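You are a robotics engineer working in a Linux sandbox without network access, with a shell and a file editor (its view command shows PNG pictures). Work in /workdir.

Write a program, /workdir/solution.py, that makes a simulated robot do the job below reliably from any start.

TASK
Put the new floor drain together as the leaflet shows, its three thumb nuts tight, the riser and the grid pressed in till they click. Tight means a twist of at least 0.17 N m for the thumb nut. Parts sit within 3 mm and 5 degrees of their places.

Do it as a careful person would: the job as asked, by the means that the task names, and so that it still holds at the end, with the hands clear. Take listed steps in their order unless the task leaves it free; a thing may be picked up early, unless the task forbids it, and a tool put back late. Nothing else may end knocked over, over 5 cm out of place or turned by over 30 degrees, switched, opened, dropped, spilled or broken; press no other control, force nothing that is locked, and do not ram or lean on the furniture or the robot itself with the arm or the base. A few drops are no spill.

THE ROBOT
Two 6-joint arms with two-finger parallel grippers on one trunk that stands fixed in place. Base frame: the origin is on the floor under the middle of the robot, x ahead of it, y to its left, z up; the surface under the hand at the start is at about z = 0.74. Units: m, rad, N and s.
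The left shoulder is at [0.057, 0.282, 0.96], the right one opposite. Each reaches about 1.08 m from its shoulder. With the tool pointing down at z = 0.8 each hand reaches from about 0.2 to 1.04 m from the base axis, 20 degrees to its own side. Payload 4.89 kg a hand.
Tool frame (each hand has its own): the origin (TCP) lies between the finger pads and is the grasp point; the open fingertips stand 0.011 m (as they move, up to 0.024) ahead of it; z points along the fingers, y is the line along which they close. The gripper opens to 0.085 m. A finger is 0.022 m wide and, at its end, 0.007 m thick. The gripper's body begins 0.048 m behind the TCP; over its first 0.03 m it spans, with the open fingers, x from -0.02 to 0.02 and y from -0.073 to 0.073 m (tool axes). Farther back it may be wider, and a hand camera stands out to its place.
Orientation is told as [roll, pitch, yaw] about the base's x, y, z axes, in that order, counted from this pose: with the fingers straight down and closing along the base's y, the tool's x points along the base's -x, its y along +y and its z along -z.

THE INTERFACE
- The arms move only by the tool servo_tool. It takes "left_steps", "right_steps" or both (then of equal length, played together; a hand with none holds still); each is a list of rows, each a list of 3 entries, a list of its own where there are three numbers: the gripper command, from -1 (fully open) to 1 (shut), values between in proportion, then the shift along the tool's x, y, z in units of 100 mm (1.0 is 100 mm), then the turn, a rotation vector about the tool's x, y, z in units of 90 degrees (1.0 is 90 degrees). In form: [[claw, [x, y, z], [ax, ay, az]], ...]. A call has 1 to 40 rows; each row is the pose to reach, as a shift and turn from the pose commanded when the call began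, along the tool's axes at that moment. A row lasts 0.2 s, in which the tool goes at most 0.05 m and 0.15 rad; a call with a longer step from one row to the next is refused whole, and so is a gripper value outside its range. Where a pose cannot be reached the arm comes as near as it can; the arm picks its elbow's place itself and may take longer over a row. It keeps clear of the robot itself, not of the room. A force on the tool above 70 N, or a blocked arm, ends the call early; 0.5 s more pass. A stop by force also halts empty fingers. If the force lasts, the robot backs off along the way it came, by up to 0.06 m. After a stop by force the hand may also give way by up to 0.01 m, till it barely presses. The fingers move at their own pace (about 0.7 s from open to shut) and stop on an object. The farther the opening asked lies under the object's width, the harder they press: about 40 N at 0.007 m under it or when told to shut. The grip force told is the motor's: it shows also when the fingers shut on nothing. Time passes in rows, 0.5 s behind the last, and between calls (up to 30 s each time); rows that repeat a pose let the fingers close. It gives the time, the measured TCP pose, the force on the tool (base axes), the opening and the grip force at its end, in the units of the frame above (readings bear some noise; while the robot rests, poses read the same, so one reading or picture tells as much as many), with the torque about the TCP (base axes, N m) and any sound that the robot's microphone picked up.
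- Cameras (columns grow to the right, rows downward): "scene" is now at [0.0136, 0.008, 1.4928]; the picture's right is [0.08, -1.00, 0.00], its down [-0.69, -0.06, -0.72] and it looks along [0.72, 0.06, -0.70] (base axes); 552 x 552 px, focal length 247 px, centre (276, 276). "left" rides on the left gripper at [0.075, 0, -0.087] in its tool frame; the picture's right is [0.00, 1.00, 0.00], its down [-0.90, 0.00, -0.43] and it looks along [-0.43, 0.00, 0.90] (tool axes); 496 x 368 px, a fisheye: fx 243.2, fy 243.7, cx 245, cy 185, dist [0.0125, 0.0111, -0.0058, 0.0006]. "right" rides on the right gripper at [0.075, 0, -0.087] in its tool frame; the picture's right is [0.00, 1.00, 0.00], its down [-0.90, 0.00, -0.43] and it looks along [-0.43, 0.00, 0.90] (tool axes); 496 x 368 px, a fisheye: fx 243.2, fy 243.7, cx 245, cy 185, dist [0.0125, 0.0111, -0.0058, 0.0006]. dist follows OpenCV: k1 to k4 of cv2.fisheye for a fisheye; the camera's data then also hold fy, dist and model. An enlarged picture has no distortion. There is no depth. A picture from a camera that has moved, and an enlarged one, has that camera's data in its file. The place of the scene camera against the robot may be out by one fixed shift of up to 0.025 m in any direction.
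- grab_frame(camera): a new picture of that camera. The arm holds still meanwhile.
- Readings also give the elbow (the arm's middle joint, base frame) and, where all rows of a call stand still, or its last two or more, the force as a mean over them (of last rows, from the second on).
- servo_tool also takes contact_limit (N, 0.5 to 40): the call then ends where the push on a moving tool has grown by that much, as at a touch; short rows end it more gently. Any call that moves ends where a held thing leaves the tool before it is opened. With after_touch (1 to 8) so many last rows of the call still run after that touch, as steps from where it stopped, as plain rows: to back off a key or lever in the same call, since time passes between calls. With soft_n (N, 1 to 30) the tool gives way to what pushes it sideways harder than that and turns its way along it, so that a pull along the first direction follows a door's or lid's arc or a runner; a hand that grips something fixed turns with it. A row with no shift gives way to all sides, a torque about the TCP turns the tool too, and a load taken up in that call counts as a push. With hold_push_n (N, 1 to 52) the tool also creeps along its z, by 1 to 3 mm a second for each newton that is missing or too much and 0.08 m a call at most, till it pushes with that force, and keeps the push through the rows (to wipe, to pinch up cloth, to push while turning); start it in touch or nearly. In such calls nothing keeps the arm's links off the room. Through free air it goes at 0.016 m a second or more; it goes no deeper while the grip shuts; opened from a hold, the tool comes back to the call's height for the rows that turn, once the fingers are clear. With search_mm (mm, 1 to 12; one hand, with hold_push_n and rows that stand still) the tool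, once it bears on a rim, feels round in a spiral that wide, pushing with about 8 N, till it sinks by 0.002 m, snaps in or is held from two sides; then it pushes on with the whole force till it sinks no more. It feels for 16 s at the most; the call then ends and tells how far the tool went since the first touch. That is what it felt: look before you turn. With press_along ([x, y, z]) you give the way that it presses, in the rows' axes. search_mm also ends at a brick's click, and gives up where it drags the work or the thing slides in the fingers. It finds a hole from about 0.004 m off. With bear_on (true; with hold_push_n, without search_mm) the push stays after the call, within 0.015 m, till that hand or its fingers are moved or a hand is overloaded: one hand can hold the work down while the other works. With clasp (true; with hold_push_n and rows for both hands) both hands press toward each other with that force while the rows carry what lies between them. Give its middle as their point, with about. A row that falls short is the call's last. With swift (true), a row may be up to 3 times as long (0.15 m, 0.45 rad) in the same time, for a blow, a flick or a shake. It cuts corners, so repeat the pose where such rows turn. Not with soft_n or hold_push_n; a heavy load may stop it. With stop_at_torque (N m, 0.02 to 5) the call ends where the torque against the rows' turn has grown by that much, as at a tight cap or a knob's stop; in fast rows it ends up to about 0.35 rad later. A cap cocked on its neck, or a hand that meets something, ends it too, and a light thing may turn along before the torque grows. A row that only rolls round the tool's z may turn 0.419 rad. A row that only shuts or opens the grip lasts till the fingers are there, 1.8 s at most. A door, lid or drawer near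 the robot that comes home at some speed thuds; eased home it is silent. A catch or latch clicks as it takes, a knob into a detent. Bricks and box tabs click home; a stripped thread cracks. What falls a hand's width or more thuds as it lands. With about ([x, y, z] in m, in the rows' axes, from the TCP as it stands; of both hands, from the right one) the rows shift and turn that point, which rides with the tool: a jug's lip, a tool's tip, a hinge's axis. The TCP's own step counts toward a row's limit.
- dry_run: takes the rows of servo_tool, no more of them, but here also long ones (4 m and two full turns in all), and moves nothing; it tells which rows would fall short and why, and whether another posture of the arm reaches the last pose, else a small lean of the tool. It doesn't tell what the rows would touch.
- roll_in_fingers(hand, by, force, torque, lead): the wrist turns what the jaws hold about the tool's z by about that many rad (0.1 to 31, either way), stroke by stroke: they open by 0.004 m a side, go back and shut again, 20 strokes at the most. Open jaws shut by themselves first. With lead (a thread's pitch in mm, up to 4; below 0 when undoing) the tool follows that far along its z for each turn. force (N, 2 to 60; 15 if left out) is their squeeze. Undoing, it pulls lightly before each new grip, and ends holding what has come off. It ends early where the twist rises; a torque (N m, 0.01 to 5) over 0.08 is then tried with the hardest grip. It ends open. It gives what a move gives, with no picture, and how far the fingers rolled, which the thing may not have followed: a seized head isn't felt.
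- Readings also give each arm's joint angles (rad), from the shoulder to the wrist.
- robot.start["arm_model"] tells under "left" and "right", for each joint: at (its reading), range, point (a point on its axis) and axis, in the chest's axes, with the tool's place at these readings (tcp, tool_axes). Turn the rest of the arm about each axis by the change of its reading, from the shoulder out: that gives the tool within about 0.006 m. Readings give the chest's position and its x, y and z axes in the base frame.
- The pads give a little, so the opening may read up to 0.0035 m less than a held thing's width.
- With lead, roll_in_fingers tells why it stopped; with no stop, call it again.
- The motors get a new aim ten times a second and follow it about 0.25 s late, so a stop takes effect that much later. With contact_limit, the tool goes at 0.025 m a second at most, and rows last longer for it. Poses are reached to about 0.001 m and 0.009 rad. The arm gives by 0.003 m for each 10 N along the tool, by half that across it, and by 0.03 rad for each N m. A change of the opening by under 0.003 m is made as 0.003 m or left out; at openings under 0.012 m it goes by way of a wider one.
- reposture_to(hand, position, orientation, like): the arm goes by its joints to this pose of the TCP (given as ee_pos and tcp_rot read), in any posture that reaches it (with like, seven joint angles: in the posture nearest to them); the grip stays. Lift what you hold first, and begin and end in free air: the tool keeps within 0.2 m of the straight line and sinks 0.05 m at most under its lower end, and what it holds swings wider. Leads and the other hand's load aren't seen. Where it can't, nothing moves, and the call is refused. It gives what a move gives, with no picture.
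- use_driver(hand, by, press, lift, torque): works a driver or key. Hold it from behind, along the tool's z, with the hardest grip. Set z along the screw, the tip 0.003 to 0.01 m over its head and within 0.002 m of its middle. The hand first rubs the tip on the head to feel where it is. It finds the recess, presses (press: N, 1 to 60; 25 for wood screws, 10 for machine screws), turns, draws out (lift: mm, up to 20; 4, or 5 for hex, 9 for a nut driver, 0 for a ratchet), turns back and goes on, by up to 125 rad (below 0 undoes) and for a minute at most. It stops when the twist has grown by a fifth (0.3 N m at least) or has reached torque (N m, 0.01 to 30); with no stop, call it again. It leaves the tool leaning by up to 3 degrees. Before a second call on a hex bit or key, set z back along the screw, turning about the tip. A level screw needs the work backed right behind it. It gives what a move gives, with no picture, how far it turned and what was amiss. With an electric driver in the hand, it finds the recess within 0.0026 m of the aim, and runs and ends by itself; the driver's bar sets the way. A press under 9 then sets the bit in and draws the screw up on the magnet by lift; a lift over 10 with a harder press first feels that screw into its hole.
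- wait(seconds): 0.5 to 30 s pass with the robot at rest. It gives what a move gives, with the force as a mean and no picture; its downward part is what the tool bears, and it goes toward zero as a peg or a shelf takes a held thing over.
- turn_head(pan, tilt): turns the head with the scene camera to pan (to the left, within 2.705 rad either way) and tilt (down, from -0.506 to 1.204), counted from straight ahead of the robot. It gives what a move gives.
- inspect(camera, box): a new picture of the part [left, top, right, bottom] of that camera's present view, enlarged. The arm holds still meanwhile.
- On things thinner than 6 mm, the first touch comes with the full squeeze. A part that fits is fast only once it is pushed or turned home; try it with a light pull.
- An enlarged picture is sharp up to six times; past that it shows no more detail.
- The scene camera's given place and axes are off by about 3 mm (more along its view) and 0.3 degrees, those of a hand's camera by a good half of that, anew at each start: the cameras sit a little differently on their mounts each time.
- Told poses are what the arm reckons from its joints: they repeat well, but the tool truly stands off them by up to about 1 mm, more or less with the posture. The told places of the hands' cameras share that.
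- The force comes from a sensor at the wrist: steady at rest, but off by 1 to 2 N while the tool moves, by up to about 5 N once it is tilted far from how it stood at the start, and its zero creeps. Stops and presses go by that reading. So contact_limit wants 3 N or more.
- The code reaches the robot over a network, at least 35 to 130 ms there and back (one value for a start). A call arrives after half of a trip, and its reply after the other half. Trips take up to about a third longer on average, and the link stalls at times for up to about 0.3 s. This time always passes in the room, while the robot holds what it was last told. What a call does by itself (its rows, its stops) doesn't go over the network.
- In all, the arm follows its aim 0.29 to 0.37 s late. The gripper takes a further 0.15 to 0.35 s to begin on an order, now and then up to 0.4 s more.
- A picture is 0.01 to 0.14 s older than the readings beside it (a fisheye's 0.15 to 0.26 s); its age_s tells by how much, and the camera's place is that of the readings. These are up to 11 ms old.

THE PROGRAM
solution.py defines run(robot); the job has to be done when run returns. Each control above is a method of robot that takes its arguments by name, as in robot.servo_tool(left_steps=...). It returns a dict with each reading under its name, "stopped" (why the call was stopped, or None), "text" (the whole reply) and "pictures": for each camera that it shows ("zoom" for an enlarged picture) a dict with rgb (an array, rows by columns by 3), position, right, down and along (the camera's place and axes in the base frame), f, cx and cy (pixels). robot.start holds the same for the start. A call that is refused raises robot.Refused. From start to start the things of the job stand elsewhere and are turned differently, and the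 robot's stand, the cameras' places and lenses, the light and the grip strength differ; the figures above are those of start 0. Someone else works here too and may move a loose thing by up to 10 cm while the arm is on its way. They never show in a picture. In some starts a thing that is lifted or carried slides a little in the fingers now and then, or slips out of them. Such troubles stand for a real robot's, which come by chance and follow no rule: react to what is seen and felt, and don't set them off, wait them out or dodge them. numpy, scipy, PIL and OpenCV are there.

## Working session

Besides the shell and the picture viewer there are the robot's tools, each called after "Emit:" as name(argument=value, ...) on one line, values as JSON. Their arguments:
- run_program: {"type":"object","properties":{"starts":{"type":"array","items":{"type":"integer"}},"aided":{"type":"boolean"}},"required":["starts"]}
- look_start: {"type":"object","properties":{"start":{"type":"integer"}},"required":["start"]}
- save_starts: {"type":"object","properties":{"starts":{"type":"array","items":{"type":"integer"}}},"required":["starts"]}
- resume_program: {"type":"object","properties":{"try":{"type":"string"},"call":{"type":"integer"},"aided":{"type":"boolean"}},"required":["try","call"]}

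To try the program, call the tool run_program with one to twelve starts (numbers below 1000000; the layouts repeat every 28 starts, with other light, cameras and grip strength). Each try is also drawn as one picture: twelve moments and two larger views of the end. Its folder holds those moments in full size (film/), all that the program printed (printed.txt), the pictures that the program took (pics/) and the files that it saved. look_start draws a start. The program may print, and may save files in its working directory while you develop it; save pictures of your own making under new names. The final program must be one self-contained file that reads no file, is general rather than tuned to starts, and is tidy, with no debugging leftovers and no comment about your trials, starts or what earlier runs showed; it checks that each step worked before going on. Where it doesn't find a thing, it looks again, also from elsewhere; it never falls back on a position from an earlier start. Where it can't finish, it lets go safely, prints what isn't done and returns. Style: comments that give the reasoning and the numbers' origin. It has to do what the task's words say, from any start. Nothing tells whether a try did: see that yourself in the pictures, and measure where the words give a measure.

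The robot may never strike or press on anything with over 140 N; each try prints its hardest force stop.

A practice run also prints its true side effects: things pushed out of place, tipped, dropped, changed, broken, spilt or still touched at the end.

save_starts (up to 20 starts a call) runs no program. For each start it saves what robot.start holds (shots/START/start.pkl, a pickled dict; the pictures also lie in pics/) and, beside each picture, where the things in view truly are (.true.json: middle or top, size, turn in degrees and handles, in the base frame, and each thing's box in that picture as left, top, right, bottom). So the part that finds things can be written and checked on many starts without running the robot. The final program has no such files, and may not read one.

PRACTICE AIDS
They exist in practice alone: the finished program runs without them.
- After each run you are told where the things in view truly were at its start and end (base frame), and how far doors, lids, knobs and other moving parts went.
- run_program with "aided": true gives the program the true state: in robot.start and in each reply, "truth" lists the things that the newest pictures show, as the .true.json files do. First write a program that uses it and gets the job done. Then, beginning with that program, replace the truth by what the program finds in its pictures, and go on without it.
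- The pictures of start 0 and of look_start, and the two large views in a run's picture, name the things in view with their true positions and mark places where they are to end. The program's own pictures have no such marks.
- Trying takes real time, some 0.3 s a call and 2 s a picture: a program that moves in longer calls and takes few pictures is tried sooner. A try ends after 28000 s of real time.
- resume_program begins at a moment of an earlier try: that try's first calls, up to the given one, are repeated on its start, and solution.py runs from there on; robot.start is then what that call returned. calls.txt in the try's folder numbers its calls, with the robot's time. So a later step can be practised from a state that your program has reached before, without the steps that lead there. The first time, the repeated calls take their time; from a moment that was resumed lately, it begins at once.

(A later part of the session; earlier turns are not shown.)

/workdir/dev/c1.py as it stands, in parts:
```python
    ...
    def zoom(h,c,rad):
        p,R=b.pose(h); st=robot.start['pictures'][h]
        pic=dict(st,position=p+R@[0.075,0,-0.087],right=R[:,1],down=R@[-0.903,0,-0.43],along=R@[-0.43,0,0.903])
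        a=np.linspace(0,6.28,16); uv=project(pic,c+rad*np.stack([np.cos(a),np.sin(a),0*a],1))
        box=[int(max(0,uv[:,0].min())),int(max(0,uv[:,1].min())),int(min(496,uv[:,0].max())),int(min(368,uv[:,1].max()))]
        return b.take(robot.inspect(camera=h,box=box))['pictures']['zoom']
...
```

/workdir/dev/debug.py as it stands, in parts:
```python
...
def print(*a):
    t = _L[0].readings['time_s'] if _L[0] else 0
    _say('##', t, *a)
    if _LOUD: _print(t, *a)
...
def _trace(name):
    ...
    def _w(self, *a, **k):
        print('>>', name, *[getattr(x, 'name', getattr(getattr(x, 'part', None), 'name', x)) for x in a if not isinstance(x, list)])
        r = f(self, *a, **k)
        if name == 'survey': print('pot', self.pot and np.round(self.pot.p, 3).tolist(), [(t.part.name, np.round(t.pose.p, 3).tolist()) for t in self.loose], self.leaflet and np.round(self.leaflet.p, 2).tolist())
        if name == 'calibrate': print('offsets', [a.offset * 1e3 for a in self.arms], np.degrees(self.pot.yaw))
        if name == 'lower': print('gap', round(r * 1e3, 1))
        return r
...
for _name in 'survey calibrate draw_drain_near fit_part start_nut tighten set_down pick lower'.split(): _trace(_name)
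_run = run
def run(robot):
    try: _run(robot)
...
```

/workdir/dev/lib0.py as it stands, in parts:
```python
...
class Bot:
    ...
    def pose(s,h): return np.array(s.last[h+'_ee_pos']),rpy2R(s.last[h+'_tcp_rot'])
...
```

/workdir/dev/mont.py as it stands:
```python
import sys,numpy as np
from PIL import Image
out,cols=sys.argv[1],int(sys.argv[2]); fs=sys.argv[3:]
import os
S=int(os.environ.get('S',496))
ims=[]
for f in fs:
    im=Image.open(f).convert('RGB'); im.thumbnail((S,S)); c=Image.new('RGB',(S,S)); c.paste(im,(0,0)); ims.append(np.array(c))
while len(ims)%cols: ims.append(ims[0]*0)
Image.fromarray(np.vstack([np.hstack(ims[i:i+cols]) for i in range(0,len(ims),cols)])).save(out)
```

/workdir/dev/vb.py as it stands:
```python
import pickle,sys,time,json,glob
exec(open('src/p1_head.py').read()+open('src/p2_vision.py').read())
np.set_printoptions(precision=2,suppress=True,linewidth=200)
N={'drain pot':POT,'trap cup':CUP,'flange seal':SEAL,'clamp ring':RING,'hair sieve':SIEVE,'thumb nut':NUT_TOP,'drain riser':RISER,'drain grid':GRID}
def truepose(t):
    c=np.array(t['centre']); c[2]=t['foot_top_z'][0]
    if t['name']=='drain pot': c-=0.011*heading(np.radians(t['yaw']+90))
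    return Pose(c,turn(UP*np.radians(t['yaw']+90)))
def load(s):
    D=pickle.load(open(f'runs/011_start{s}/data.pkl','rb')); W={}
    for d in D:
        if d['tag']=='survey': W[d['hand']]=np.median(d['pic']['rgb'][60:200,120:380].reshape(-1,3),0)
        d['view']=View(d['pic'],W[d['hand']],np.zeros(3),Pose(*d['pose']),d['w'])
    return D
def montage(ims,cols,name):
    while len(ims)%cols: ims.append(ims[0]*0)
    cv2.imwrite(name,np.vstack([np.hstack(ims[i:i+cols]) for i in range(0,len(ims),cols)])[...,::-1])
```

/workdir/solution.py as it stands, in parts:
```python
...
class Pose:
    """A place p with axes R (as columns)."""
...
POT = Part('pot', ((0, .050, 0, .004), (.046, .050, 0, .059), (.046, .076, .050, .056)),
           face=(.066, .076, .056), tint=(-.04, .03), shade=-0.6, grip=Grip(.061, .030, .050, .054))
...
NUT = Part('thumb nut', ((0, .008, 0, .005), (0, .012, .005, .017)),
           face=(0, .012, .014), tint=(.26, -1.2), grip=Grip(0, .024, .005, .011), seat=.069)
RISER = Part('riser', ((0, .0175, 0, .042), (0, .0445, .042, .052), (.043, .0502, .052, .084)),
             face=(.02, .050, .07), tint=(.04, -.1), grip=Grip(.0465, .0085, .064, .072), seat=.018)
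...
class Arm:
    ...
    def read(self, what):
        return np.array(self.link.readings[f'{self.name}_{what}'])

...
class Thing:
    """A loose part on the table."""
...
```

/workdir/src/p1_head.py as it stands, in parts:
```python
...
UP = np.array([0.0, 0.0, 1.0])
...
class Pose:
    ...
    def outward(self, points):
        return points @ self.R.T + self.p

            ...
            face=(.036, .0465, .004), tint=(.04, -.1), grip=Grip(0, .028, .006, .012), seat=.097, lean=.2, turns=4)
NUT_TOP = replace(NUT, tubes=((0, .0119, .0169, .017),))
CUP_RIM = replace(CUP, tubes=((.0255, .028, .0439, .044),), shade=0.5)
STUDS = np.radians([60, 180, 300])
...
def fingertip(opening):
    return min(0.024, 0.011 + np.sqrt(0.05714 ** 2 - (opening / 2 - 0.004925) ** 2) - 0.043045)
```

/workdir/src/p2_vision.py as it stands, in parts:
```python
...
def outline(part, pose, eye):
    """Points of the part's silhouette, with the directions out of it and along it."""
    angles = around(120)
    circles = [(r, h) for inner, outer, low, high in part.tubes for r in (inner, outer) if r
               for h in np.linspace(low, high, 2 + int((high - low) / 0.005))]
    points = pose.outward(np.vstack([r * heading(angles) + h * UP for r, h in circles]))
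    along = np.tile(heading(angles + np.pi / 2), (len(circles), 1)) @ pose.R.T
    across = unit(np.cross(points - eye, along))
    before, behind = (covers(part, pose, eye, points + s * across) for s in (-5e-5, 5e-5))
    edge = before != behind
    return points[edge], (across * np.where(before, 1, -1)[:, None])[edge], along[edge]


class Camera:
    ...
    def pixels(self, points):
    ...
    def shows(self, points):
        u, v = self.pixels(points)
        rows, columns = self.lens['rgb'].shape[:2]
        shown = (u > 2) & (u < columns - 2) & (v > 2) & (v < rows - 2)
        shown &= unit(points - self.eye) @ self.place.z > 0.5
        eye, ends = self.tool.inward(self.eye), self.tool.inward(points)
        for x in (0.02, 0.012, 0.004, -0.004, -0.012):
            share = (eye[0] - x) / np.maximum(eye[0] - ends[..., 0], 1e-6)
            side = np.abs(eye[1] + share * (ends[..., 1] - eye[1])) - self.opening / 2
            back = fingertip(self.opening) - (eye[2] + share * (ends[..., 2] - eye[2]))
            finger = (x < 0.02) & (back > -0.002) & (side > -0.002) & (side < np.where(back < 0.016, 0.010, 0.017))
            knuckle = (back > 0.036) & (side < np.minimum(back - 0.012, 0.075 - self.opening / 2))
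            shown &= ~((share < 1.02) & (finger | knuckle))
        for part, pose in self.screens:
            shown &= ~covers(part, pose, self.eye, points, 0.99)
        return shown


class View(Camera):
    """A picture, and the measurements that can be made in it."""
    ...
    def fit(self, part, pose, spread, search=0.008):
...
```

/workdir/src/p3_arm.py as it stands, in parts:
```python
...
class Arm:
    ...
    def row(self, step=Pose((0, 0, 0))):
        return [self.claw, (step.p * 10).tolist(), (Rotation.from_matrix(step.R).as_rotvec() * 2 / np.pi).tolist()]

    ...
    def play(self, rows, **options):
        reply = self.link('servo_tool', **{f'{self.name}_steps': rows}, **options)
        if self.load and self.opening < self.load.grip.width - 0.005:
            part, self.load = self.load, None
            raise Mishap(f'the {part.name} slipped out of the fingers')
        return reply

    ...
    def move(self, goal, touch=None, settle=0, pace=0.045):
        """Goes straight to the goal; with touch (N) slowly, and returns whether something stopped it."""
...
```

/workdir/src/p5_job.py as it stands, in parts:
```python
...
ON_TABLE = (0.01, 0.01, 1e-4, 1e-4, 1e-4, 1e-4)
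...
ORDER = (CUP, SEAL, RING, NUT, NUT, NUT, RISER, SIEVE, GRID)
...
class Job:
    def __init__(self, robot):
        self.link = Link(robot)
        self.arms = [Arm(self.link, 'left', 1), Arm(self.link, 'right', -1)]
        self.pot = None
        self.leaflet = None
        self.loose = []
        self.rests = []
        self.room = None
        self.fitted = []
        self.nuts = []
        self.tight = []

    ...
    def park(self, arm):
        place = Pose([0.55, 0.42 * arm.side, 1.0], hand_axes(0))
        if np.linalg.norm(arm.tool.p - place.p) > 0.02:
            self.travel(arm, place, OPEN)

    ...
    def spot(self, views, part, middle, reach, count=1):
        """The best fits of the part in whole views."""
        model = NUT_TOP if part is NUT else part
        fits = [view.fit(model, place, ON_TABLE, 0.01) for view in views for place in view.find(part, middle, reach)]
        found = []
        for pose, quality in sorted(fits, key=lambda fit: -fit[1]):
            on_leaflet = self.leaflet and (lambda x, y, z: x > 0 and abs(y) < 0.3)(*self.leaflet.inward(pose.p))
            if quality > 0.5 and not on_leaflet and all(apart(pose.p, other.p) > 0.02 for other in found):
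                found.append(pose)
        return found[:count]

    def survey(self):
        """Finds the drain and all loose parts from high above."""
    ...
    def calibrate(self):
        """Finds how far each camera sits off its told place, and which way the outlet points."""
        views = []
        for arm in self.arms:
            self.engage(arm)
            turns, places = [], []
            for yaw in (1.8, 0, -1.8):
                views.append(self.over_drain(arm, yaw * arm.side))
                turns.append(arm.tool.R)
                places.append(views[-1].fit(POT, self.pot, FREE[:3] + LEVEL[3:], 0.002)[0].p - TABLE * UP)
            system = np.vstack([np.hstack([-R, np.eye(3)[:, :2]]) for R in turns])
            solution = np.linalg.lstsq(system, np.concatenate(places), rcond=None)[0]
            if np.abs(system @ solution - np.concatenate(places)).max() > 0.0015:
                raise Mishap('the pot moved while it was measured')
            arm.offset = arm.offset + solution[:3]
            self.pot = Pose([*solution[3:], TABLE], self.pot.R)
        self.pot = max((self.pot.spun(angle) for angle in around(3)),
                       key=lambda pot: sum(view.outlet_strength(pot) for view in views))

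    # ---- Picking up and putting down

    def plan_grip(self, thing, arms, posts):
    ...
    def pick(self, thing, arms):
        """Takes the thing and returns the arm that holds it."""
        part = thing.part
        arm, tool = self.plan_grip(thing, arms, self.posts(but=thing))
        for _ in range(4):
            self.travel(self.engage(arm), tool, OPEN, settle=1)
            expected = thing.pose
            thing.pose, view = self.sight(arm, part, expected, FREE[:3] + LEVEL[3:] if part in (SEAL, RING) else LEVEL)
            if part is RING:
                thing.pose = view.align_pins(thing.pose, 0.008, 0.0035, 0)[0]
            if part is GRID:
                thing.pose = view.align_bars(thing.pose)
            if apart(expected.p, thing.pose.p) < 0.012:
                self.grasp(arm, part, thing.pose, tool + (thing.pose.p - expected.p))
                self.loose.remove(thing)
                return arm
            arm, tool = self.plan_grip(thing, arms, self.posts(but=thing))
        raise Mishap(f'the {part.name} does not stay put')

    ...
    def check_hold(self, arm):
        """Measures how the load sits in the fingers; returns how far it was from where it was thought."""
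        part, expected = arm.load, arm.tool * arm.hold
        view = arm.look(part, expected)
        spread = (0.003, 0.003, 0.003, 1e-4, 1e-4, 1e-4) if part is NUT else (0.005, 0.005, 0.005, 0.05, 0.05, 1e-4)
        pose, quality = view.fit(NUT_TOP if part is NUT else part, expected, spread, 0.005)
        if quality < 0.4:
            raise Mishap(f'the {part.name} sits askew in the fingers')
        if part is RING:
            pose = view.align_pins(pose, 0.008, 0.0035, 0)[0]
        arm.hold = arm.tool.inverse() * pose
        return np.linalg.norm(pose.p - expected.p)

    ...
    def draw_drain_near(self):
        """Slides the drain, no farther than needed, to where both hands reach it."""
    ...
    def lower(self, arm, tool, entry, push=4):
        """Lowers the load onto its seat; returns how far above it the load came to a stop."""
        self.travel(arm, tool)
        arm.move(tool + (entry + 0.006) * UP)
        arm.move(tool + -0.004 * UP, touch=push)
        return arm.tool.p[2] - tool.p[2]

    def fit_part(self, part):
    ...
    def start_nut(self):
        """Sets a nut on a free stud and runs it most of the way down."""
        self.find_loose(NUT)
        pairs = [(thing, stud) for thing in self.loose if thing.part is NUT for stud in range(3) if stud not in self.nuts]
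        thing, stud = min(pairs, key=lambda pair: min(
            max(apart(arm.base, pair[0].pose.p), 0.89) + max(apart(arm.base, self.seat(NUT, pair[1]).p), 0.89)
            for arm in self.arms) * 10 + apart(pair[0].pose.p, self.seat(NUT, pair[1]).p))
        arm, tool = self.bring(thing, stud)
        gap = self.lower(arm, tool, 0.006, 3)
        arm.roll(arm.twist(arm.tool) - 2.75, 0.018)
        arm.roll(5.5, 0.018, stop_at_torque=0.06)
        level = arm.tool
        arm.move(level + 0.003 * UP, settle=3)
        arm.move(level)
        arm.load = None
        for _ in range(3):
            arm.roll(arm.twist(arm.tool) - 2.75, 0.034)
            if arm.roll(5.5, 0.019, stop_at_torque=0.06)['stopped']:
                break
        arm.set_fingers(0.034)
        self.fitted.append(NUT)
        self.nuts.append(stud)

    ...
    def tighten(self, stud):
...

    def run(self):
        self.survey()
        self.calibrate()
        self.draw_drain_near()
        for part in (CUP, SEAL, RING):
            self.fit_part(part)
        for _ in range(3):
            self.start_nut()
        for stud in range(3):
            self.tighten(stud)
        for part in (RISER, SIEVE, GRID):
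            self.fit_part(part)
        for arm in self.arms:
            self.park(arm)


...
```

```bash
cd /workdir; python - <<'EOF'
J = 'src/p5_job.py'
s = open(J).read()
a = s.index("    def run(self):")
s = s[:a] + '''    def work(self):
        """Does what remains of the job."""
        self.survey()
        if not self.calibrated:
            self.calibrate()
        while len(self.fitted) < len(ORDER):
            self.draw_drain_near()
            part = ORDER[len(self.fitted)]
            if part is NUT:
                self.start_nut()
            elif part is RISER and len(self.tight) < 3:
                self.tighten(min({0, 1, 2} - set(self.tight)))
            else:
                self.fit_part(part)
        for arm in self.arms:
            self.park(arm)


def run(robot):
    Job(robot).work()
'''
s = s.replace("        self.room = None\n", "        self.room = None\n        self.calibrated = False\n")
s = s.replace("for view in views))\n\n    # ---- Picking", "for view in views))\n        self.calibrated = True\n\n    # ---- Picking")
open(J, 'w').write(s)

D = 'dev/debug.py'
s = open(D).read()
s = s.replace('''        r = f(self, *a, **k)
''', '''        if name in ('fit_part', 'start_nut', 'tighten', 'draw_drain_near', 'recover'): _save(self)
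        if name == 'survey' and _skip: return _skip.pop()
        r = f(self, *a, **k)
''')
s = s.replace("print('>>', name,", "print('>>', _n[0], name,").replace("if not isinstance(x, list)]", "if not isinstance(x, (list, Pose))]")
s = s.replace("_run = run\n", '''import json as _js
_skip = []
_PARTS = {p.name: p for p in (POT, *ORDER)}
def _enc(o):
    if isinstance(o, Pose): return {'P': [o.p.tolist(), o.R.tolist()]}
    if isinstance(o, Part): return {'part': o.name}
    if isinstance(o, Thing): return {'T': [o.part, o.pose]}
    if isinstance(o, np.ndarray): return {'A': o.tolist(), 'd': str(o.dtype)}
    if isinstance(o, np.generic): return o.item()
def _dec(d):
    if 'P' in d: return Pose(d['P'][0], np.array(d['P'][1]))
    if 'part' in d: return _PARTS[d['part']]
    if 'T' in d: return Thing(*d['T'])
    if 'A' in d: return np.array(d['A'], d['d'])
    return d
def _save(job):
    st = {k: v for k, v in vars(job).items() if k not in ('link', 'arms')}
    st['arms'] = [{k: getattr(a, k) for k in ('claw', 'load', 'hold', 'offset', 'white')} for a in job.arms]
    st['n'] = _n[0]
    _js.dump(st, open(f'state_{_n[0]:03d}.json', 'w'), default=_enc)
_init = Job.__init__
def _resumed(self, robot):
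    if _STATE:
        robot.start['pictures'] = {h: robot.grab_frame(camera=h)['pictures'][h] for h in ('left', 'right')}
        robot.start.update({k: v for k, v in robot.wait(seconds=0.5).items() if k != 'pictures'})
    _init(self, robot)
    if _STATE:
        st = _js.loads(_STATE, object_hook=_dec)
        for a, d in zip(self.arms, st.pop('arms')): vars(a).update(d)
        _n[0] = st.pop('n') + 3
        vars(self).update(st); _skip.append(None)
Job.__init__ = _resumed
_run = run
''')
open(D, 'w').write(s)
EOF
cat > build.sh <<'EOF'
#!/bin/bash
# build.sh [dev [state.json]]
cd /workdir; cat src/p[1-9]*.py > solution.py
if [ "$1" = dev ]; then
  if [ -n "$2" ]; then echo "_STATE = '''$(cat $2)'''" >> solution.py; else echo "_STATE = None" >> solution.py; fi
  cat dev/debug.py >> solution.py
fi
python -c "import ast;ast.parse(open('solution.py').read())" && wc -l solution.py
EOF
cat > lg <<'EOF'
#!/bin/bash
# lg run from to
sed -n "$2,$3p" /workdir/runs/$1*/log.txt | grep -v "inspect\|File \|~~~\|grab_fr" | sed -e 's/stopped in row \([0-9]*\) ([a-z ]*): //; s/the force on the tool changed.*/touch/; s/, -0\.0/,0/g; s/, 0\.0\]/,0]/g; s/, /,/g; s/contact_limit/cl/; s/\[-\?0.0,0,/[0,0,/; s/\[-\?0.0,0.0,/[0,0,/' | cut -c1-${W:-200}
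EOF
chmod +x lg; ./build.sh dev
```

```text
1182 solution.py
```

Emit:
run_program(starts=[0,3,4], aided=true)

```text
start 0: the program ran to its end; ended at 64 s after 28 calls; force stops 0; side effects: none; picture: runs/018_start0/film.png
truly, at the start (base frame, m): drain pot middle [0.772, 0.075, 0.777], turned -168.0 degrees; trap cup middle [0.828, 0.248, 0.762], turned 159.0 degrees; flange seal middle [0.84, -0.139, 0.754], turned -82.0 degrees; clamp ring middle [0.698, 0.415, 0.756], turned -105.0 degrees; hair sieve middle [0.935, 0.151, 0.754], turned 8.0 degrees; thumb nut middle [0.957, 0.347, 0.748], turned 156.0 degrees; thumb nut middle [0.742, 0.253, 0.748], turned 103.0 degrees; thumb nut middle [0.603, 0.079, 0.748], turned 147.0 degrees; drain riser middle [0.684, -0.116, 0.782], turned 87.0 degrees; drain grid middle [0.696, -0.251, 0.748], turned 94.0 degrees; seal rest middle [0.84, -0.139, 0.746], turned -82.0 degrees; ring rest middle [0.698, 0.415, 0.746], turned -105.0 degrees
truly, at the end (base frame, m): drain pot middle [0.772, 0.075, 0.777], turned -168.0 degrees; trap cup middle [0.918, 0.27, 0.762], turned 157.0 degrees; flange seal middle [0.84, -0.139, 0.754], turned -82.0 degrees; clamp ring middle [0.698, 0.415, 0.756], turned -105.0 degrees; hair sieve middle [0.935, 0.151, 0.754], turned 8.0 degrees; thumb nut middle [0.957, 0.347, 0.748], turned 156.0 degrees; thumb nut middle [0.742, 0.253, 0.748], turned 103.0 degrees; thumb nut middle [0.603, 0.079, 0.748], turned 147.0 degrees; drain riser middle [0.684, -0.116, 0.782], turned 87.0 degrees; drain grid middle [0.696, -0.251, 0.748], turned 94.0 degrees; ring rest middle [0.698, 0.415, 0.746], turned -105.0 degrees; drain leaflet middle [1.137, 0.115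, 0.873], turned -83.0 degrees; seal rest middle [0.84, -0.139, 0.746], turned -82.0 degrees
^^^^^^^^^^^^^^^^^^^^^^^^^^^^^^^^^^^^^^^^^^^^^^^^^^^
  File "solution.py", line 813, in grasp
    raise Mishap(f'the fingers missed the {part.name}')
<run_path>.Mishap: the fingers missed the trap cup

start 3: the program ran to its end; ended at 202 s after 108 calls; force stops 0; side effects: drain nut1 is still touched; picture: runs/018_start3/film.png
truly, at the start (base frame, m): drain pot middle [0.817, -0.049, 0.777], turned -84.0 degrees; trap cup middle [0.665, -0.041, 0.762], turned -137.0 degrees; flange seal middle [0.848, -0.21, 0.754], turned -90.0 degrees; clamp ring middle [0.736, 0.313, 0.756], turned -73.0 degrees; hair sieve middle [0.863, 0.103, 0.754], turned -1.0 degrees; thumb nut middle [0.638, 0.092, 0.748], turned 70.0 degrees; thumb nut middle [0.875, 0.222, 0.748], turned -177.0 degrees; thumb nut middle [0.689, -0.158, 0.748], turned 54.0 degrees; drain riser middle [0.692, -0.262, 0.782], turned -30.0 degrees; drain grid middle [0.857, -0.46, 0.748], turned 173.0 degrees; ring rest middle [0.736, 0.313, 0.746], turned -73.0 degrees; seal rest middle [0.848, -0.21, 0.746], turned -90.0 degrees
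truly, at the end (base frame, m): drain pot middle [0.818, -0.049, 0.777], turned -84.0 degrees; trap cup middle [0.807, -0.05, 0.766], turned -96.0 degrees; flange seal middle [0.807, -0.051, 0.798], turned -93.0 degrees; clamp ring middle [0.807, -0.05, 0.805], turned -84.0 degrees; hair sieve middle [0.863, 0.103, 0.754], turned -1.0 degrees; thumb nut middle [0.87, 0.025, 0.851], turned 67.0 degrees; thumb nut middle [0.875, 0.222, 0.748], turned -177.0 degrees; thumb nut middle [0.814, -0.061, 0.756], turned 130.0 degrees; drain riser middle [0.692, -0.262, 0.782], turned -30.0 degrees; drain grid middle [0.857, -0.46, 0.748], turned 173.0 degrees; drain leaflet middle [1.041, -0.03, 0.873], turned -87.0 degrees; seal rest middle [0.848, -0.21, 0.746], turned -90.0 degrees; ring rest middle [0.736, 0.313, 0.746], turned -73.0 degrees
d(arm)
    ~~~~~~~~~~~~~~~^^^^^
  File "solution.py", line 827, in check_hold
    raise Mishap(f'the {part.name} sits askew in the fingers')
<run_path>.Mishap: the thumb nut sits askew in the fingers

start 4: the program ran to its end; ended at 134 s after 82 calls; force stops 0; side effects: drain nut3 is still touched; picture: runs/018_start4/film.png
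truly, at the start (base frame, m): drain pot middle [0.769, -0.06, 0.777], turned -90.0 degrees; trap cup middle [0.62, -0.099, 0.762], turned -9.0 degrees; flange seal middle [0.858, -0.304, 0.754], turned -63.0 degrees; clamp ring middle [0.838, 0.232, 0.756], turned -90.0 degrees; hair sieve middle [0.922, -0.061, 0.754], turned -101.0 degrees; thumb nut middle [0.685, 0.072, 0.748], turned 156.0 degrees; thumb nut middle [0.625, -0.167, 0.748], turned 101.0 degrees; thumb nut middle [0.646, 0.005, 0.748], turned -21.0 degrees; drain riser middle [0.679, -0.272, 0.782], turned -127.0 degrees; drain grid middle [0.672, -0.461, 0.748], turned 147.0 degrees; seal rest middle [0.858, -0.304, 0.746], turned -63.0 degrees
truly, at the end (base frame, m): drain pot middle [0.769, -0.06, 0.777], turned -90.0 degrees; trap cup middle [0.758, -0.061, 0.766], turned -52.0 degrees; flange seal middle [0.758, -0.061, 0.798], turned -62.0 degrees; clamp ring middle [0.758, -0.06, 0.805], turned -90.0 degrees; hair sieve middle [0.922, -0.061, 0.754], turned -101.0 degrees; thumb nut middle [0.685, 0.072, 0.748], turned 156.0 degrees; thumb nut middle [0.625, -0.167, 0.748], turned 101.0 degrees; thumb nut middle [0.771, -0.114, 0.903], turned -20.0 degrees; drain riser middle [0.679, -0.272, 0.782], turned -127.0 degrees; drain grid middle [0.672, -0.461, 0.748], turned 147.0 degrees; seal rest middle [0.858, -0.303, 0.746], turned -63.0 degrees; ring rest middle [0.838, 0.232, 0.746], turned -90.0 degrees; drain leaflet middle [1.159, -0.182, 0.873], turned -89.0 degrees
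d(arm)
    ~~~~~~~~~~~~~~~^^^^^
  File "solution.py", line 827, in check_hold
    raise Mishap(f'the {part.name} sits askew in the fingers')
<run_path>.Mishap: the thumb nut sits askew in the fingers
```

```bash
cd /workdir; ./lg 018_start0 47 60; echo; n=$(grep -n "start_nut$" runs/018_start3/log.txt | head -1 | cut -d: -f1); ./lg 018_start3 $n 400 | head -50; grep -h "seated\|gap\|pins" runs/018_start[34]/log.txt | cut -c1-110 | grep -v "turned=-\?0\.[0-5] k=[12]"
```

```text
## 51.1 >> 22 pick trap cup
23 t=55.6 r move<travel<park p=[0.5496,-0.4208,0.9991] r=[0,0,0] F=[0.0,0.5,-0.8] Mz=-0.02 w=0.0853 g=0.1   
24 t=58.3 l move<travel<pick p=[0.8262,0.2484,0.8696] r=[0,0,0] F=[-0.4,-0.2,-0.7] Mz=0.01 w=0.0853 g=0.1   
   fit trap cup q=0.92 p=[0.8275,0.2478,0.7403] moved(tool)=[-1.8 -0.4 -0.3] tilt=0.0 err [-0.5 -0.2  0.3] tilt 0 yaw 159.0
26 t=60.1 l move<grasp<pick p=[0.8274,0.2482,0.8286] r=[0,0,0.01] F=[-0.4,-0.9,0.4] Mz=0.01 w=0.0725 g=0.0   
27 t=62.3 l move<grasp<pick p=[0.8275,0.248,0.7936] r=[0,0,0] F=[0.0,-0.1,0.6] Mz=0.03 w=0.0725 g=0.0 {'cl': 5}  
28 t=64.1 l set_fingers<grasp<pick p=[0.8275,0.248,0.7935] r=[0,0,0] F=[0.0,-0.3,0.3] Mz=0.03 w=0.0 g=31.5   
Traceback (most recent call last):

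## 124.4 >> 74 start_nut
## 124.4 >> 74 pick thumb nut
75 t=128.0 l move<travel<park p=[0.5513,0.4211,0.9983] r=[0,0,0] F=[0.2,-0.3,0] Mz=-0.01 w=0.0853 g=0.0   
76 t=131.5 r move<travel<pick p=[0.6909,-0.1555,0.8703] r=[0,0,-1.05] F=[0.4,-0.2,-0.6] Mz=0.01 w=0.0853 g=0.0   
   fit thumb nut q=0.88 p=[0.6893,-0.1578,0.7408] moved(tool)=[-1.9 -2.8 -0.8] tilt=0.0 err [0.3 0.2 1.3] tilt 0 yaw 54.0
78 t=134.4 r move<grasp<pick p=[0.6893,-0.1575,0.8044] r=[0,0,-1.05] F=[0.2,-0.4,0.3] Mz=0.0 w=0.04 g=0.1   
79 t=136.6 r move<grasp<pick p=[0.6893,-0.1586,0.7695] r=[-0.0,01,-1.05] F=[1.2,-0.2,0.5] Mz=0.02 w=0.04 g=0.2 {'cl': 5}  
80 t=138.2 r set_fingers<grasp<pick p=[0.6892,-0.1576,0.7696] r=[-0.0,01,-1.05] F=[0.9,-0.5,0.3] Mz=0.03 w=0.0237 g=37.5   
81 t=139.8 r move<travel<bring p=[0.689,-0.1586,0.874] r=[-0.0,01,-1.05] F=[0.7,-0.6,-1.4] Mz=-0.02 w=0.0237 g=37.7   
82 t=142.8 r move<travel<bring p=[0.8342,0276,0.924] r=[0.01,0.0,0.29] F=[-0.1,0.1,-0.5] Mz=-0.01 w=0.0237 g=38.1   
   fit thumb nut q=0.54 p=[0.8312,0291,0.8922] moved(tool)=[ 3.6 -0.8  3. ] tilt=0.4 err [-3.8 -1.2 -2.3] tilt 1 yaw 130.0
   fit clamp ring q=0.94 p=[0.8069,0499,0.8006] moved(tool)=[ 0.4  0.1 -0.4] tilt=0.0 err [-0.1  0.1 -0.4] tilt 0 yaw -84.0
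   pins yaw=6.6 turned=-0.2 k=2.25
## 142.8 >> 84 lower right 0.006 3
85 t=144.6 r move<travel<lower p=[0.7464,0561,0.8766] r=[0,0,0.29] F=[0.1,-0.4,-0.3] Mz=0.02 w=0.0237 g=37.5   
86 t=145.6 r move<lower<start_nut p=[0.7461,0553,0.853] r=[0,0,0.29] F=[0.5,0.2,-0.1] Mz=0.02 w=0.0237 g=37.9   
87 t=147.0 r move<lower<start_nut p=[0.7467,0554,0.8445] r=[0,0,0.29] F=[1.2,-0.7,0.8] Mz=0.02 w=0.0237 g=38.0 {'cl': 3} STOP touch
## 147.0 gap 4.1
88 t=149.4 r roll<start_nut<work p=[0.7463,0555,0.8447] r=[0,0,3.06] F=[-0.1,0.0,0.6] Mz=0.0 w=0.0237 g=37.5   
89 t=153.2 r roll<start_nut<work p=[0.7468,0552,0.8447] r=[0,0,-2.44] F=[0.3,-0.6,3.4] Mz=0.03 w=0.0237 g=37.7 {'stop_at_torque': 0.06}  
90 t=154.8 r move<start_nut<work p=[0.7466,0552,0.8463] r=[0,0,-2.43] F=[-0.2,0.7,-1.0] Mz=-0.01 w=0.0237 g=37.6   
91 t=155.7 r move<start_nut<work p=[0.7469,0552,0.8443] r=[0,0,-2.44] F=[-0.3,-0.3,1.9] Mz=-0.02 w=0.0237 g=37.8   
92 t=160.0 r roll<start_nut<work p=[0.7468,0552,0.8441] r=[0,0,3.06] F=[-0.4,-0.2,0.3] Mz=0.0 w=0.0335 g=0.0   
93 t=164.2 r roll<start_nut<work p=[0.7466,0551,0.8439] r=[0,0,-2.43] F=[0.5,-0.2,-0.3] Mz=0.01 w=0.0187 g=0.0 {'stop_at_torque': 0.06}  
94 t=168.5 r roll<start_nut<work p=[0.7465,0551,0.8442] r=[0,0,3.06] F=[0.7,0.0,0.1] Mz=0.0 w=0.0335 g=0.0   
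95 t=174.5 r roll<start_nut<work p=[0.7464,0551,0.8426] r=[0,0,-2.44] F=[0.4,0.2,0.4] Mz=0.01 w=0.0187 g=0.0 {'stop_at_torque': 0.06}  
96 t=178.4 r roll<start_nut<work p=[0.7463,055,0.8424] r=[0,0,3.07] F=[0.0,-0.3,0.7] Mz=0.0 w=0.0335 g=0.0   
97 t=182.6 r roll<start_nut<work p=[0.7468,0549,0.8422] r=[0,0,-2.43] F=[-0.2,-0.2,0.1] Mz=0.0 w=0.0187 g=0.0 {'stop_at_torque': 0.06}  
98 t=184.0 r set_fingers<start_nut<work p=[0.7468,0549,0.8422] r=[0,0,-2.43] F=[-0.1,-0.3,-0.2] Mz=-0.01 w=0.0335 g=0.1   
## 184.0 >> 98 draw_drain_near
## 184.0 >> 98 start_nut
## 184.0 >> 98 pick thumb nut
99 t=185.0 r move<travel<park p=[0.7463,0551,0.8697] r=[0,0,-2.43] F=[0.5,-0.1,-0.7] Mz=0.02 w=0.0335 g=0.1   
100 t=189.4 r move<travel<park p=[0.5499,-0.4211,0.9989] r=[0,0,0] F=[0.6,-0.1,0.1] Mz=0.03 w=0.0848 g=0.0   
101 t=192.2 l move<travel<pick p=[0.6385,0.0918,0.8694] r=[0,0,-0.26] F=[0.0,0.3,-0.3] Mz=-0.01 w=0.0853 g=0.0   
   fit thumb nut q=0.88 p=[0.6382,0.0917,0.7413] moved(tool)=[ 0.8 -0.5 -1.3] tilt=0.0 err [ 0.2 -0.3  1.8] tilt 0 yaw 70.0
103 t=194.2 l move<grasp<pick p=[0.6387,0.092,0.8058] r=[0,0,-0.26] F=[0.0,0.5,-0.1] Mz=0.01 w=0.0403 g=0.1   
104 t=196.4 l move<grasp<pick p=[0.6382,0.0916,0.7698] r=[0,0,-0.26] F=[0.5,-0.5,0.8] Mz=0.0 w=0.0403 g=0.0 {'cl': 5}  
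105 t=198.0 l set_fingers<grasp<pick p=[0.6382,0.0917,0.7697] r=[0,0,-0.26] F=[0.6,-0.4,0.7] Mz=0.0 w=0.0239 g=38.2   
106 t=200.0 l move<travel<bring p=[0.6381,0.0918,0.8743] r=[0,0,-0.26] F=[0.7,-0.4,-0.5] Mz=-0.02 w=0.0239 g=37.8   
107 t=202.2 l move<travel<bring p=[0.8706,0.0241,0.8722] r=[0,0,-0.32] F=[-0.6,-0.2,-0.4] Mz=0.0 w=0.0239 g=37.7   
   fit thumb nut q=0.18 p=[0.8685,0.0248,0.8424] moved(tool)=[2.2 0.1 1.4] tilt=0.3 err [-1.5 -0.2 -0.1] tilt 0 yaw 67.0
Traceback (most recent call last):
## 74.0 gap -0.8
## 78.8 seated trap cup [ 0.  -0.3  0.5] 0.4673926100815512 0.6949891067538126
## 95.0 gap 0.6
## 99.9 seated seal [ 0.2 -0.7  0.6] 1.0621872049470944 0.8769322925276585
   pins yaw=17.0 turned=17.0 k=2.62
## 120.3 gap -1.6
## 124.4 seated clamp ring [-0.1 -0.1  0.5] 2.048414588995182 0.8911917098445595
## 147.0 gap 4.1
## 71.3 gap -1.0
## 75.5 seated trap cup [-1.2 -1.8  0.3] 1.508306821067388 0.7619047619047619
## 92.6 gap 1.2
## 97.2 seated seal [ 0.4 -0.8  0.9] 0.9779394768783374 0.8352070502571616
## 117.9 gap -0.4
## 122.1 seated clamp ring [-0.   0.1  0.4] 1.870223455149679 0.9079754601226994
```

```bash
cd /workdir; ls runs/018_start4/fit* | tail -2; S=400 python dev/mont.py /tmp/m.jpg 4 runs/018_start3/fit_077.jpg runs/018_start3/fit_083.jpg runs/018_start3/fit_108.jpg $(ls runs/018_start4/fit* | tail -1)
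```

```text
runs/018_start4/fit_076.jpg
runs/018_start4/fit_082.jpg
```

View /tmp/m.jpg

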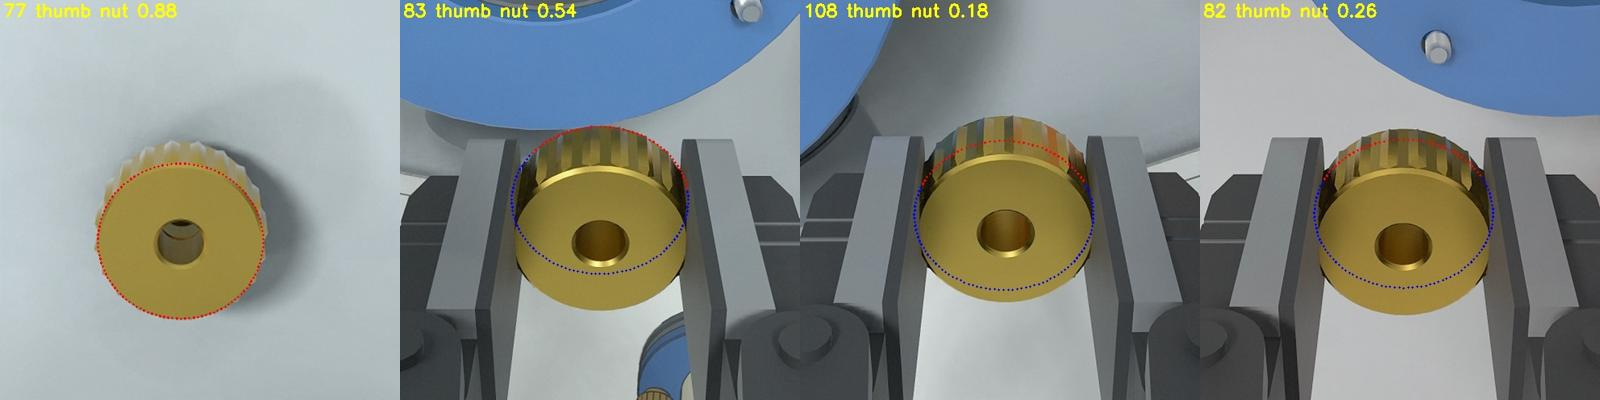

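```bash
cd /workdir; cat dev/v8.py | head -20; ls runs/018_start3/pics | head -8;  ls runs/018_start3/pics | tail -4; cat runs/018_start3/pics/$(ls runs/018_start3/pics | grep json | tail -1)
```

```text
exec(open('dev/vb.py').read())
def loadpic(f):
    j=json.load(open(f.replace('.png','.json'))); j={k:(np.array(v) if isinstance(v,list) else v) for k,v in j.items()}; j['rgb']=cv2.imread(f)[...,::-1].copy(); return j
if __name__=='__main__':
  W={}
  for f in ('003_left','006_left','007_right','009_right'):
    p=loadpic(f'runs/014_start0/pics/{f}.png'); w=W.setdefault(f[4:],np.median(p['rgb'][60:200,120:380],(0,1)))
    ax=np.transpose([p['right'],p['down'],p['along']]); R=ax@np.transpose([[0,1,0],[-.903,0,-.43],[-.43,0,.903]]).T
    v=View(p,w,np.zeros(3),Pose(p['position']-R@[.075,0,-.087],R),0.085)
    for P in v.find(POT,np.array([.8,0,TABLE]),.6):
        Q,q=v.fit(POT,P,(0.01, 0.01, 1e-4, 1e-4, 1e-4, 1e-4),.01)
        if q>.3: print(f,P.p,Q.p,round(q,2))
000_left.json
000_left.png
000_right.json
000_right.png
000_scene.json
000_scene.png
003_left.json
003_left.png
126_zoom.json
126_zoom.png
133_zoom.json
133_zoom.png
{"position": [0.7998, 0.0481, 0.9598], "right": [0.3126, 0.9499, -0.0041], "down": [0.8577, -0.2804, 0.431], "along": [0.4082, -0.1382, -0.9024], "f": 1156.4, "cx": 250.2, "cy": 71.5, "age_s": 0.174}
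```

```bash
cd /workdir; python - <<'EOF'
V='src/p2_vision.py'
s=open(V).read()
s=s.replace("""            knuckle = (back > 0.036) & (side < np.minimum(back - 0.012, 0.075 - self.opening / 2))
""","""            knuckle = ((back > 0.036) & (side < np.minimum(back - 0.012, 0.075 - self.opening / 2))
                       & ((side > -0.002 - (back - 0.036) * self.opening / 0.1) | (back > 0.07)))
""")
open(V,'w').write(s)
EOF
cat > dev/mask.py <<'EOF'
import json,sys
exec(open('src/p1_head.py').read()+open('src/p2_vision.py').read())
def loadpic(f):
    j=json.load(open(f.replace('.png','.json'))); j={k:(np.array(v) if isinstance(v,list) else v) for k,v in j.items()}; j['rgb']=cv2.imread(f)[...,::-1].copy(); return j
def toolof(p):
    ax=np.transpose([p['right'],p['down'],p['along']]); R=ax@np.transpose([[0,1,0],[-.903,0,-.43],[-.43,0,.903]]).T
    return Pose(p['position']-R@[.075,0,-.087],R)
if __name__=='__main__':
  out=[]
  for f,op in zip(sys.argv[1::2],sys.argv[2::2]):
    p=loadpic(f); T=toolof(p); v=View(p,np.ones(3)*150,np.zeros(3),T,float(op))
    g=np.arange(-.4,.4,.003); P=T.outward(np.dstack([*np.meshgrid(g,g),np.full((len(g),)*2,.1)])).reshape(-1,3)
    im=p['rgb'][...,::-1].copy(); sh=v.shows(P)
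    for u,w,s in zip(*v.pixels(P),sh):
        if not s and 0<u<im.shape[1] and 0<w<im.shape[0]: im[int(w),int(u)]=(0,0,255); im[int(w),int(u)-1]=(0,0,255)
    out.append(cv2.resize(im,(int(im.shape[1]*480/im.shape[0]),480)))
  cv2.imwrite('/tmp/m.jpg',np.hstack(out))
EOF
python dev/mask.py runs/018_start3/pics/003_left.png 0.085 runs/018_start3/pics/133_zoom.png 0.024
```

```text
(no output)
```

View /tmp/m.jpg

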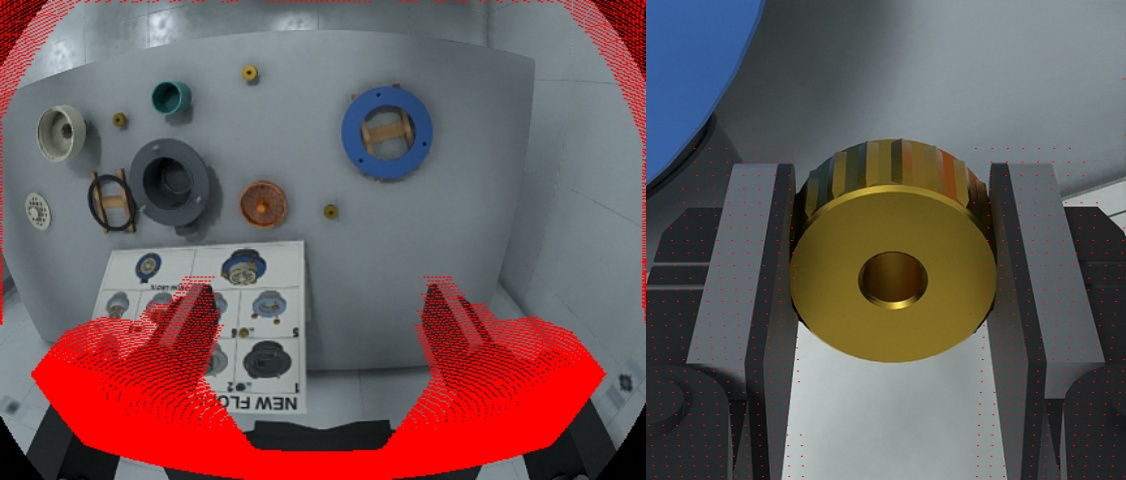

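```bash
cd /workdir; python - <<'EOF'
def sub(f, a, b):
    s = open(f).read(); assert a in s, (f, a); open(f, 'w').write(s.replace(a, b))
V='src/p2_vision.py'; H='src/p1_head.py'; J='src/p5_job.py'
sub(V, "| (back > 0.07)))", "| (back > fingertip(self.opening) + 0.045)))")
sub(V, "    return points[edge], (across * np.where(before, 1, -1)[:, None])[edge], along[edge]",
"""    out = across * np.where(before, 1, -1)[:, None]
    if part is NUT:
        edge &= out @ pose.z > -0.12
    return points[edge], out[edge], along[edge]""")
sub(V, "    edge = before != behind\n    out", "    edge = before != behind\n    out")
sub(H, "NUT_TOP = replace(NUT, tubes=((0, .0119, .0169, .017),))\n", "")
sub(J, "        model = NUT_TOP if part is NUT else part\n", "")
sub(J, "view.fit(model,", "view.fit(part,")
sub(J, "NUT_TOP if part is NUT else part, expected", "part, expected")
EOF
cat > dev/n1.py <<'EOF'
exec(open('dev/mask.py').read().split("if __name__")[0])
import glob
for run,cases in (('018_start3',[(4,0.085,[.689,-.158,.74]),(3,0.024,[.835,.0303,.8945]),(1,0.024,[.870,.025,.8425])]),):
    fs=sorted(glob.glob(f'runs/{run}/pics/*zoom.png')); print(fs[-6:])
    W=np.median(loadpic(f'runs/{run}/pics/003_left.png')['rgb'][60:200,120:380],(0,1))
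    for k,op,tr in cases:
        p=loadpic(fs[-k-(k>1)]); T=toolof(p); v=View(p,W,np.zeros(3),T,op)
        for d in (-.003,0,.003):
            Q,q=v.fit(NUT,Pose(np.array(tr)+d*T.x),(.003,.003,1e-4,1e-4,1e-4,1e-4),.005); print(k,d,np.round((Q.p-tr)@T.R*1e3,2),round(q,2))
EOF
python dev/n1.py; grep offsets runs/018_start3/log.txt
```

```text
['runs/018_start3/pics/091_zoom.png', 'runs/018_start3/pics/095_zoom.png', 'runs/018_start3/pics/102_zoom.png', 'runs/018_start3/pics/103_zoom.png', 'runs/018_start3/pics/126_zoom.png', 'runs/018_start3/pics/133_zoom.png']
4 -0.003 [-0.32  0.68  0.01] 0.88
4 0 [-0.32  0.68  0.  ] 0.89
4 0.003 [-0.31  0.68 -0.  ] 0.89
3 -0.003 [-3.  0. -0.] 0.0
3 0 [0. 0. 0.] 0.0
3 0.003 [ 3. -0.  0.] 0.0
1 -0.003 [ 1.23  0.13 -0.  ] 0.73
1 0 [1.23 0.12 0.  ] 0.73
1 0.003 [1.24 0.12 0.  ] 0.73
## 52.7 offsets [array([ 0.3, -0.5, -2.3]), array([ 1. , -0.3, -1.9])] 6.400000000000664
```

```bash
cd /workdir; python - <<'EOF'
def sub(f, a, b):
    s = open(f).read(); assert a in s, (f, a); open(f, 'w').write(s.replace(a, b))
J='src/p5_job.py'
sub(J, "spread = (0.003, 0.003, 0.003, 1e-4, 1e-4, 1e-4) if part is NUT", "spread = ON_TABLE if part is NUT")
sub(J, """        arm.move(level + 0.003 * UP, settle=3)
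        arm.move(level)
""", """        for d in (0.002, 0.004, 0.006):
            arm.move(level + d * UP, settle=3)
        arm.move(level)
""")
sub(J, "        gap = self.lower(arm, tool, 0.006, 3)\n", "        arm.play([arm.row()] * 3)\n        gap = self.lower(arm, tool, 0.006, 3)\n")
EOF
sed -n 73,76p runs/018_start3/calls.txt; ls runs/018_start3/state*; ./build.sh dev runs/018_start3/state_074.json
```

```text
73 124.5 s inspect
74 124.7 s inspect
75 128.0 s servo_tool
76 131.5 s servo_tool
runs/018_start3/state_022.json
runs/018_start3/state_039.json
runs/018_start3/state_056.json
runs/018_start3/state_074.json
runs/018_start3/state_098.json
1185 solution.py
```

Emit:
resume_program(try="runs/018_start3", call=74, aided=true)

```text
start 3: the program ran to its end; ended at 212 s after 42 calls; force stops 0; side effects: drain nut1 is still touched; picture: runs/019_start3/film.png
truly, at the start (base frame, m): drain pot middle [0.817, -0.049, 0.777], turned -84.0 degrees; trap cup middle [0.665, -0.041, 0.762], turned -137.0 degrees; flange seal middle [0.848, -0.21, 0.754], turned -90.0 degrees; clamp ring middle [0.736, 0.313, 0.756], turned -73.0 degrees; hair sieve middle [0.863, 0.103, 0.754], turned -1.0 degrees; thumb nut middle [0.638, 0.092, 0.748], turned 70.0 degrees; thumb nut middle [0.875, 0.222, 0.748], turned -177.0 degrees; thumb nut middle [0.689, -0.158, 0.748], turned 54.0 degrees; drain riser middle [0.692, -0.262, 0.782], turned -30.0 degrees; drain grid middle [0.857, -0.46, 0.748], turned 173.0 degrees; ring rest middle [0.736, 0.313, 0.746], turned -73.0 degrees; seal rest middle [0.848, -0.21, 0.746], turned -90.0 degrees
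truly, at the end (base frame, m): drain pot middle [0.673, -0.03, 0.777], turned 69.0 degrees; trap cup middle [0.683, -0.034, 0.766], turned 62.0 degrees; clamp ring middle [0.684, -0.034, 0.805], turned 69.0 degrees; hair sieve middle [0.863, 0.111, 0.754], turned -7.0 degrees; thumb nut middle [0.871, 0.027, 0.856], turned 67.0 degrees; thumb nut middle [0.875, 0.222, 0.748], turned -177.0 degrees; thumb nut middle [0.744, -0.057, 0.819], turned 106.0 degrees; drain riser middle [0.692, -0.262, 0.782], turned -30.0 degrees; drain grid middle [0.857, -0.46, 0.748], turned 173.0 degrees; drain leaflet middle [1.041, -0.03, 0.873], turned -87.0 degrees; seal rest middle [0.848, -0.21, 0.746], turned -90.0 degrees; ring rest middle [0.736, 0.313, 0.746], turned -73.0 degrees
~~^^^^^^^^^^^^^^^^^^^^^^^^^^^^^^^^^^^^^^^^^^^^^
  File "solution.py", line 708, in sight
    raise Mishap(f'the {part.name} is not where it was')
<run_path>.Mishap: the clamp ring is not where it was
```

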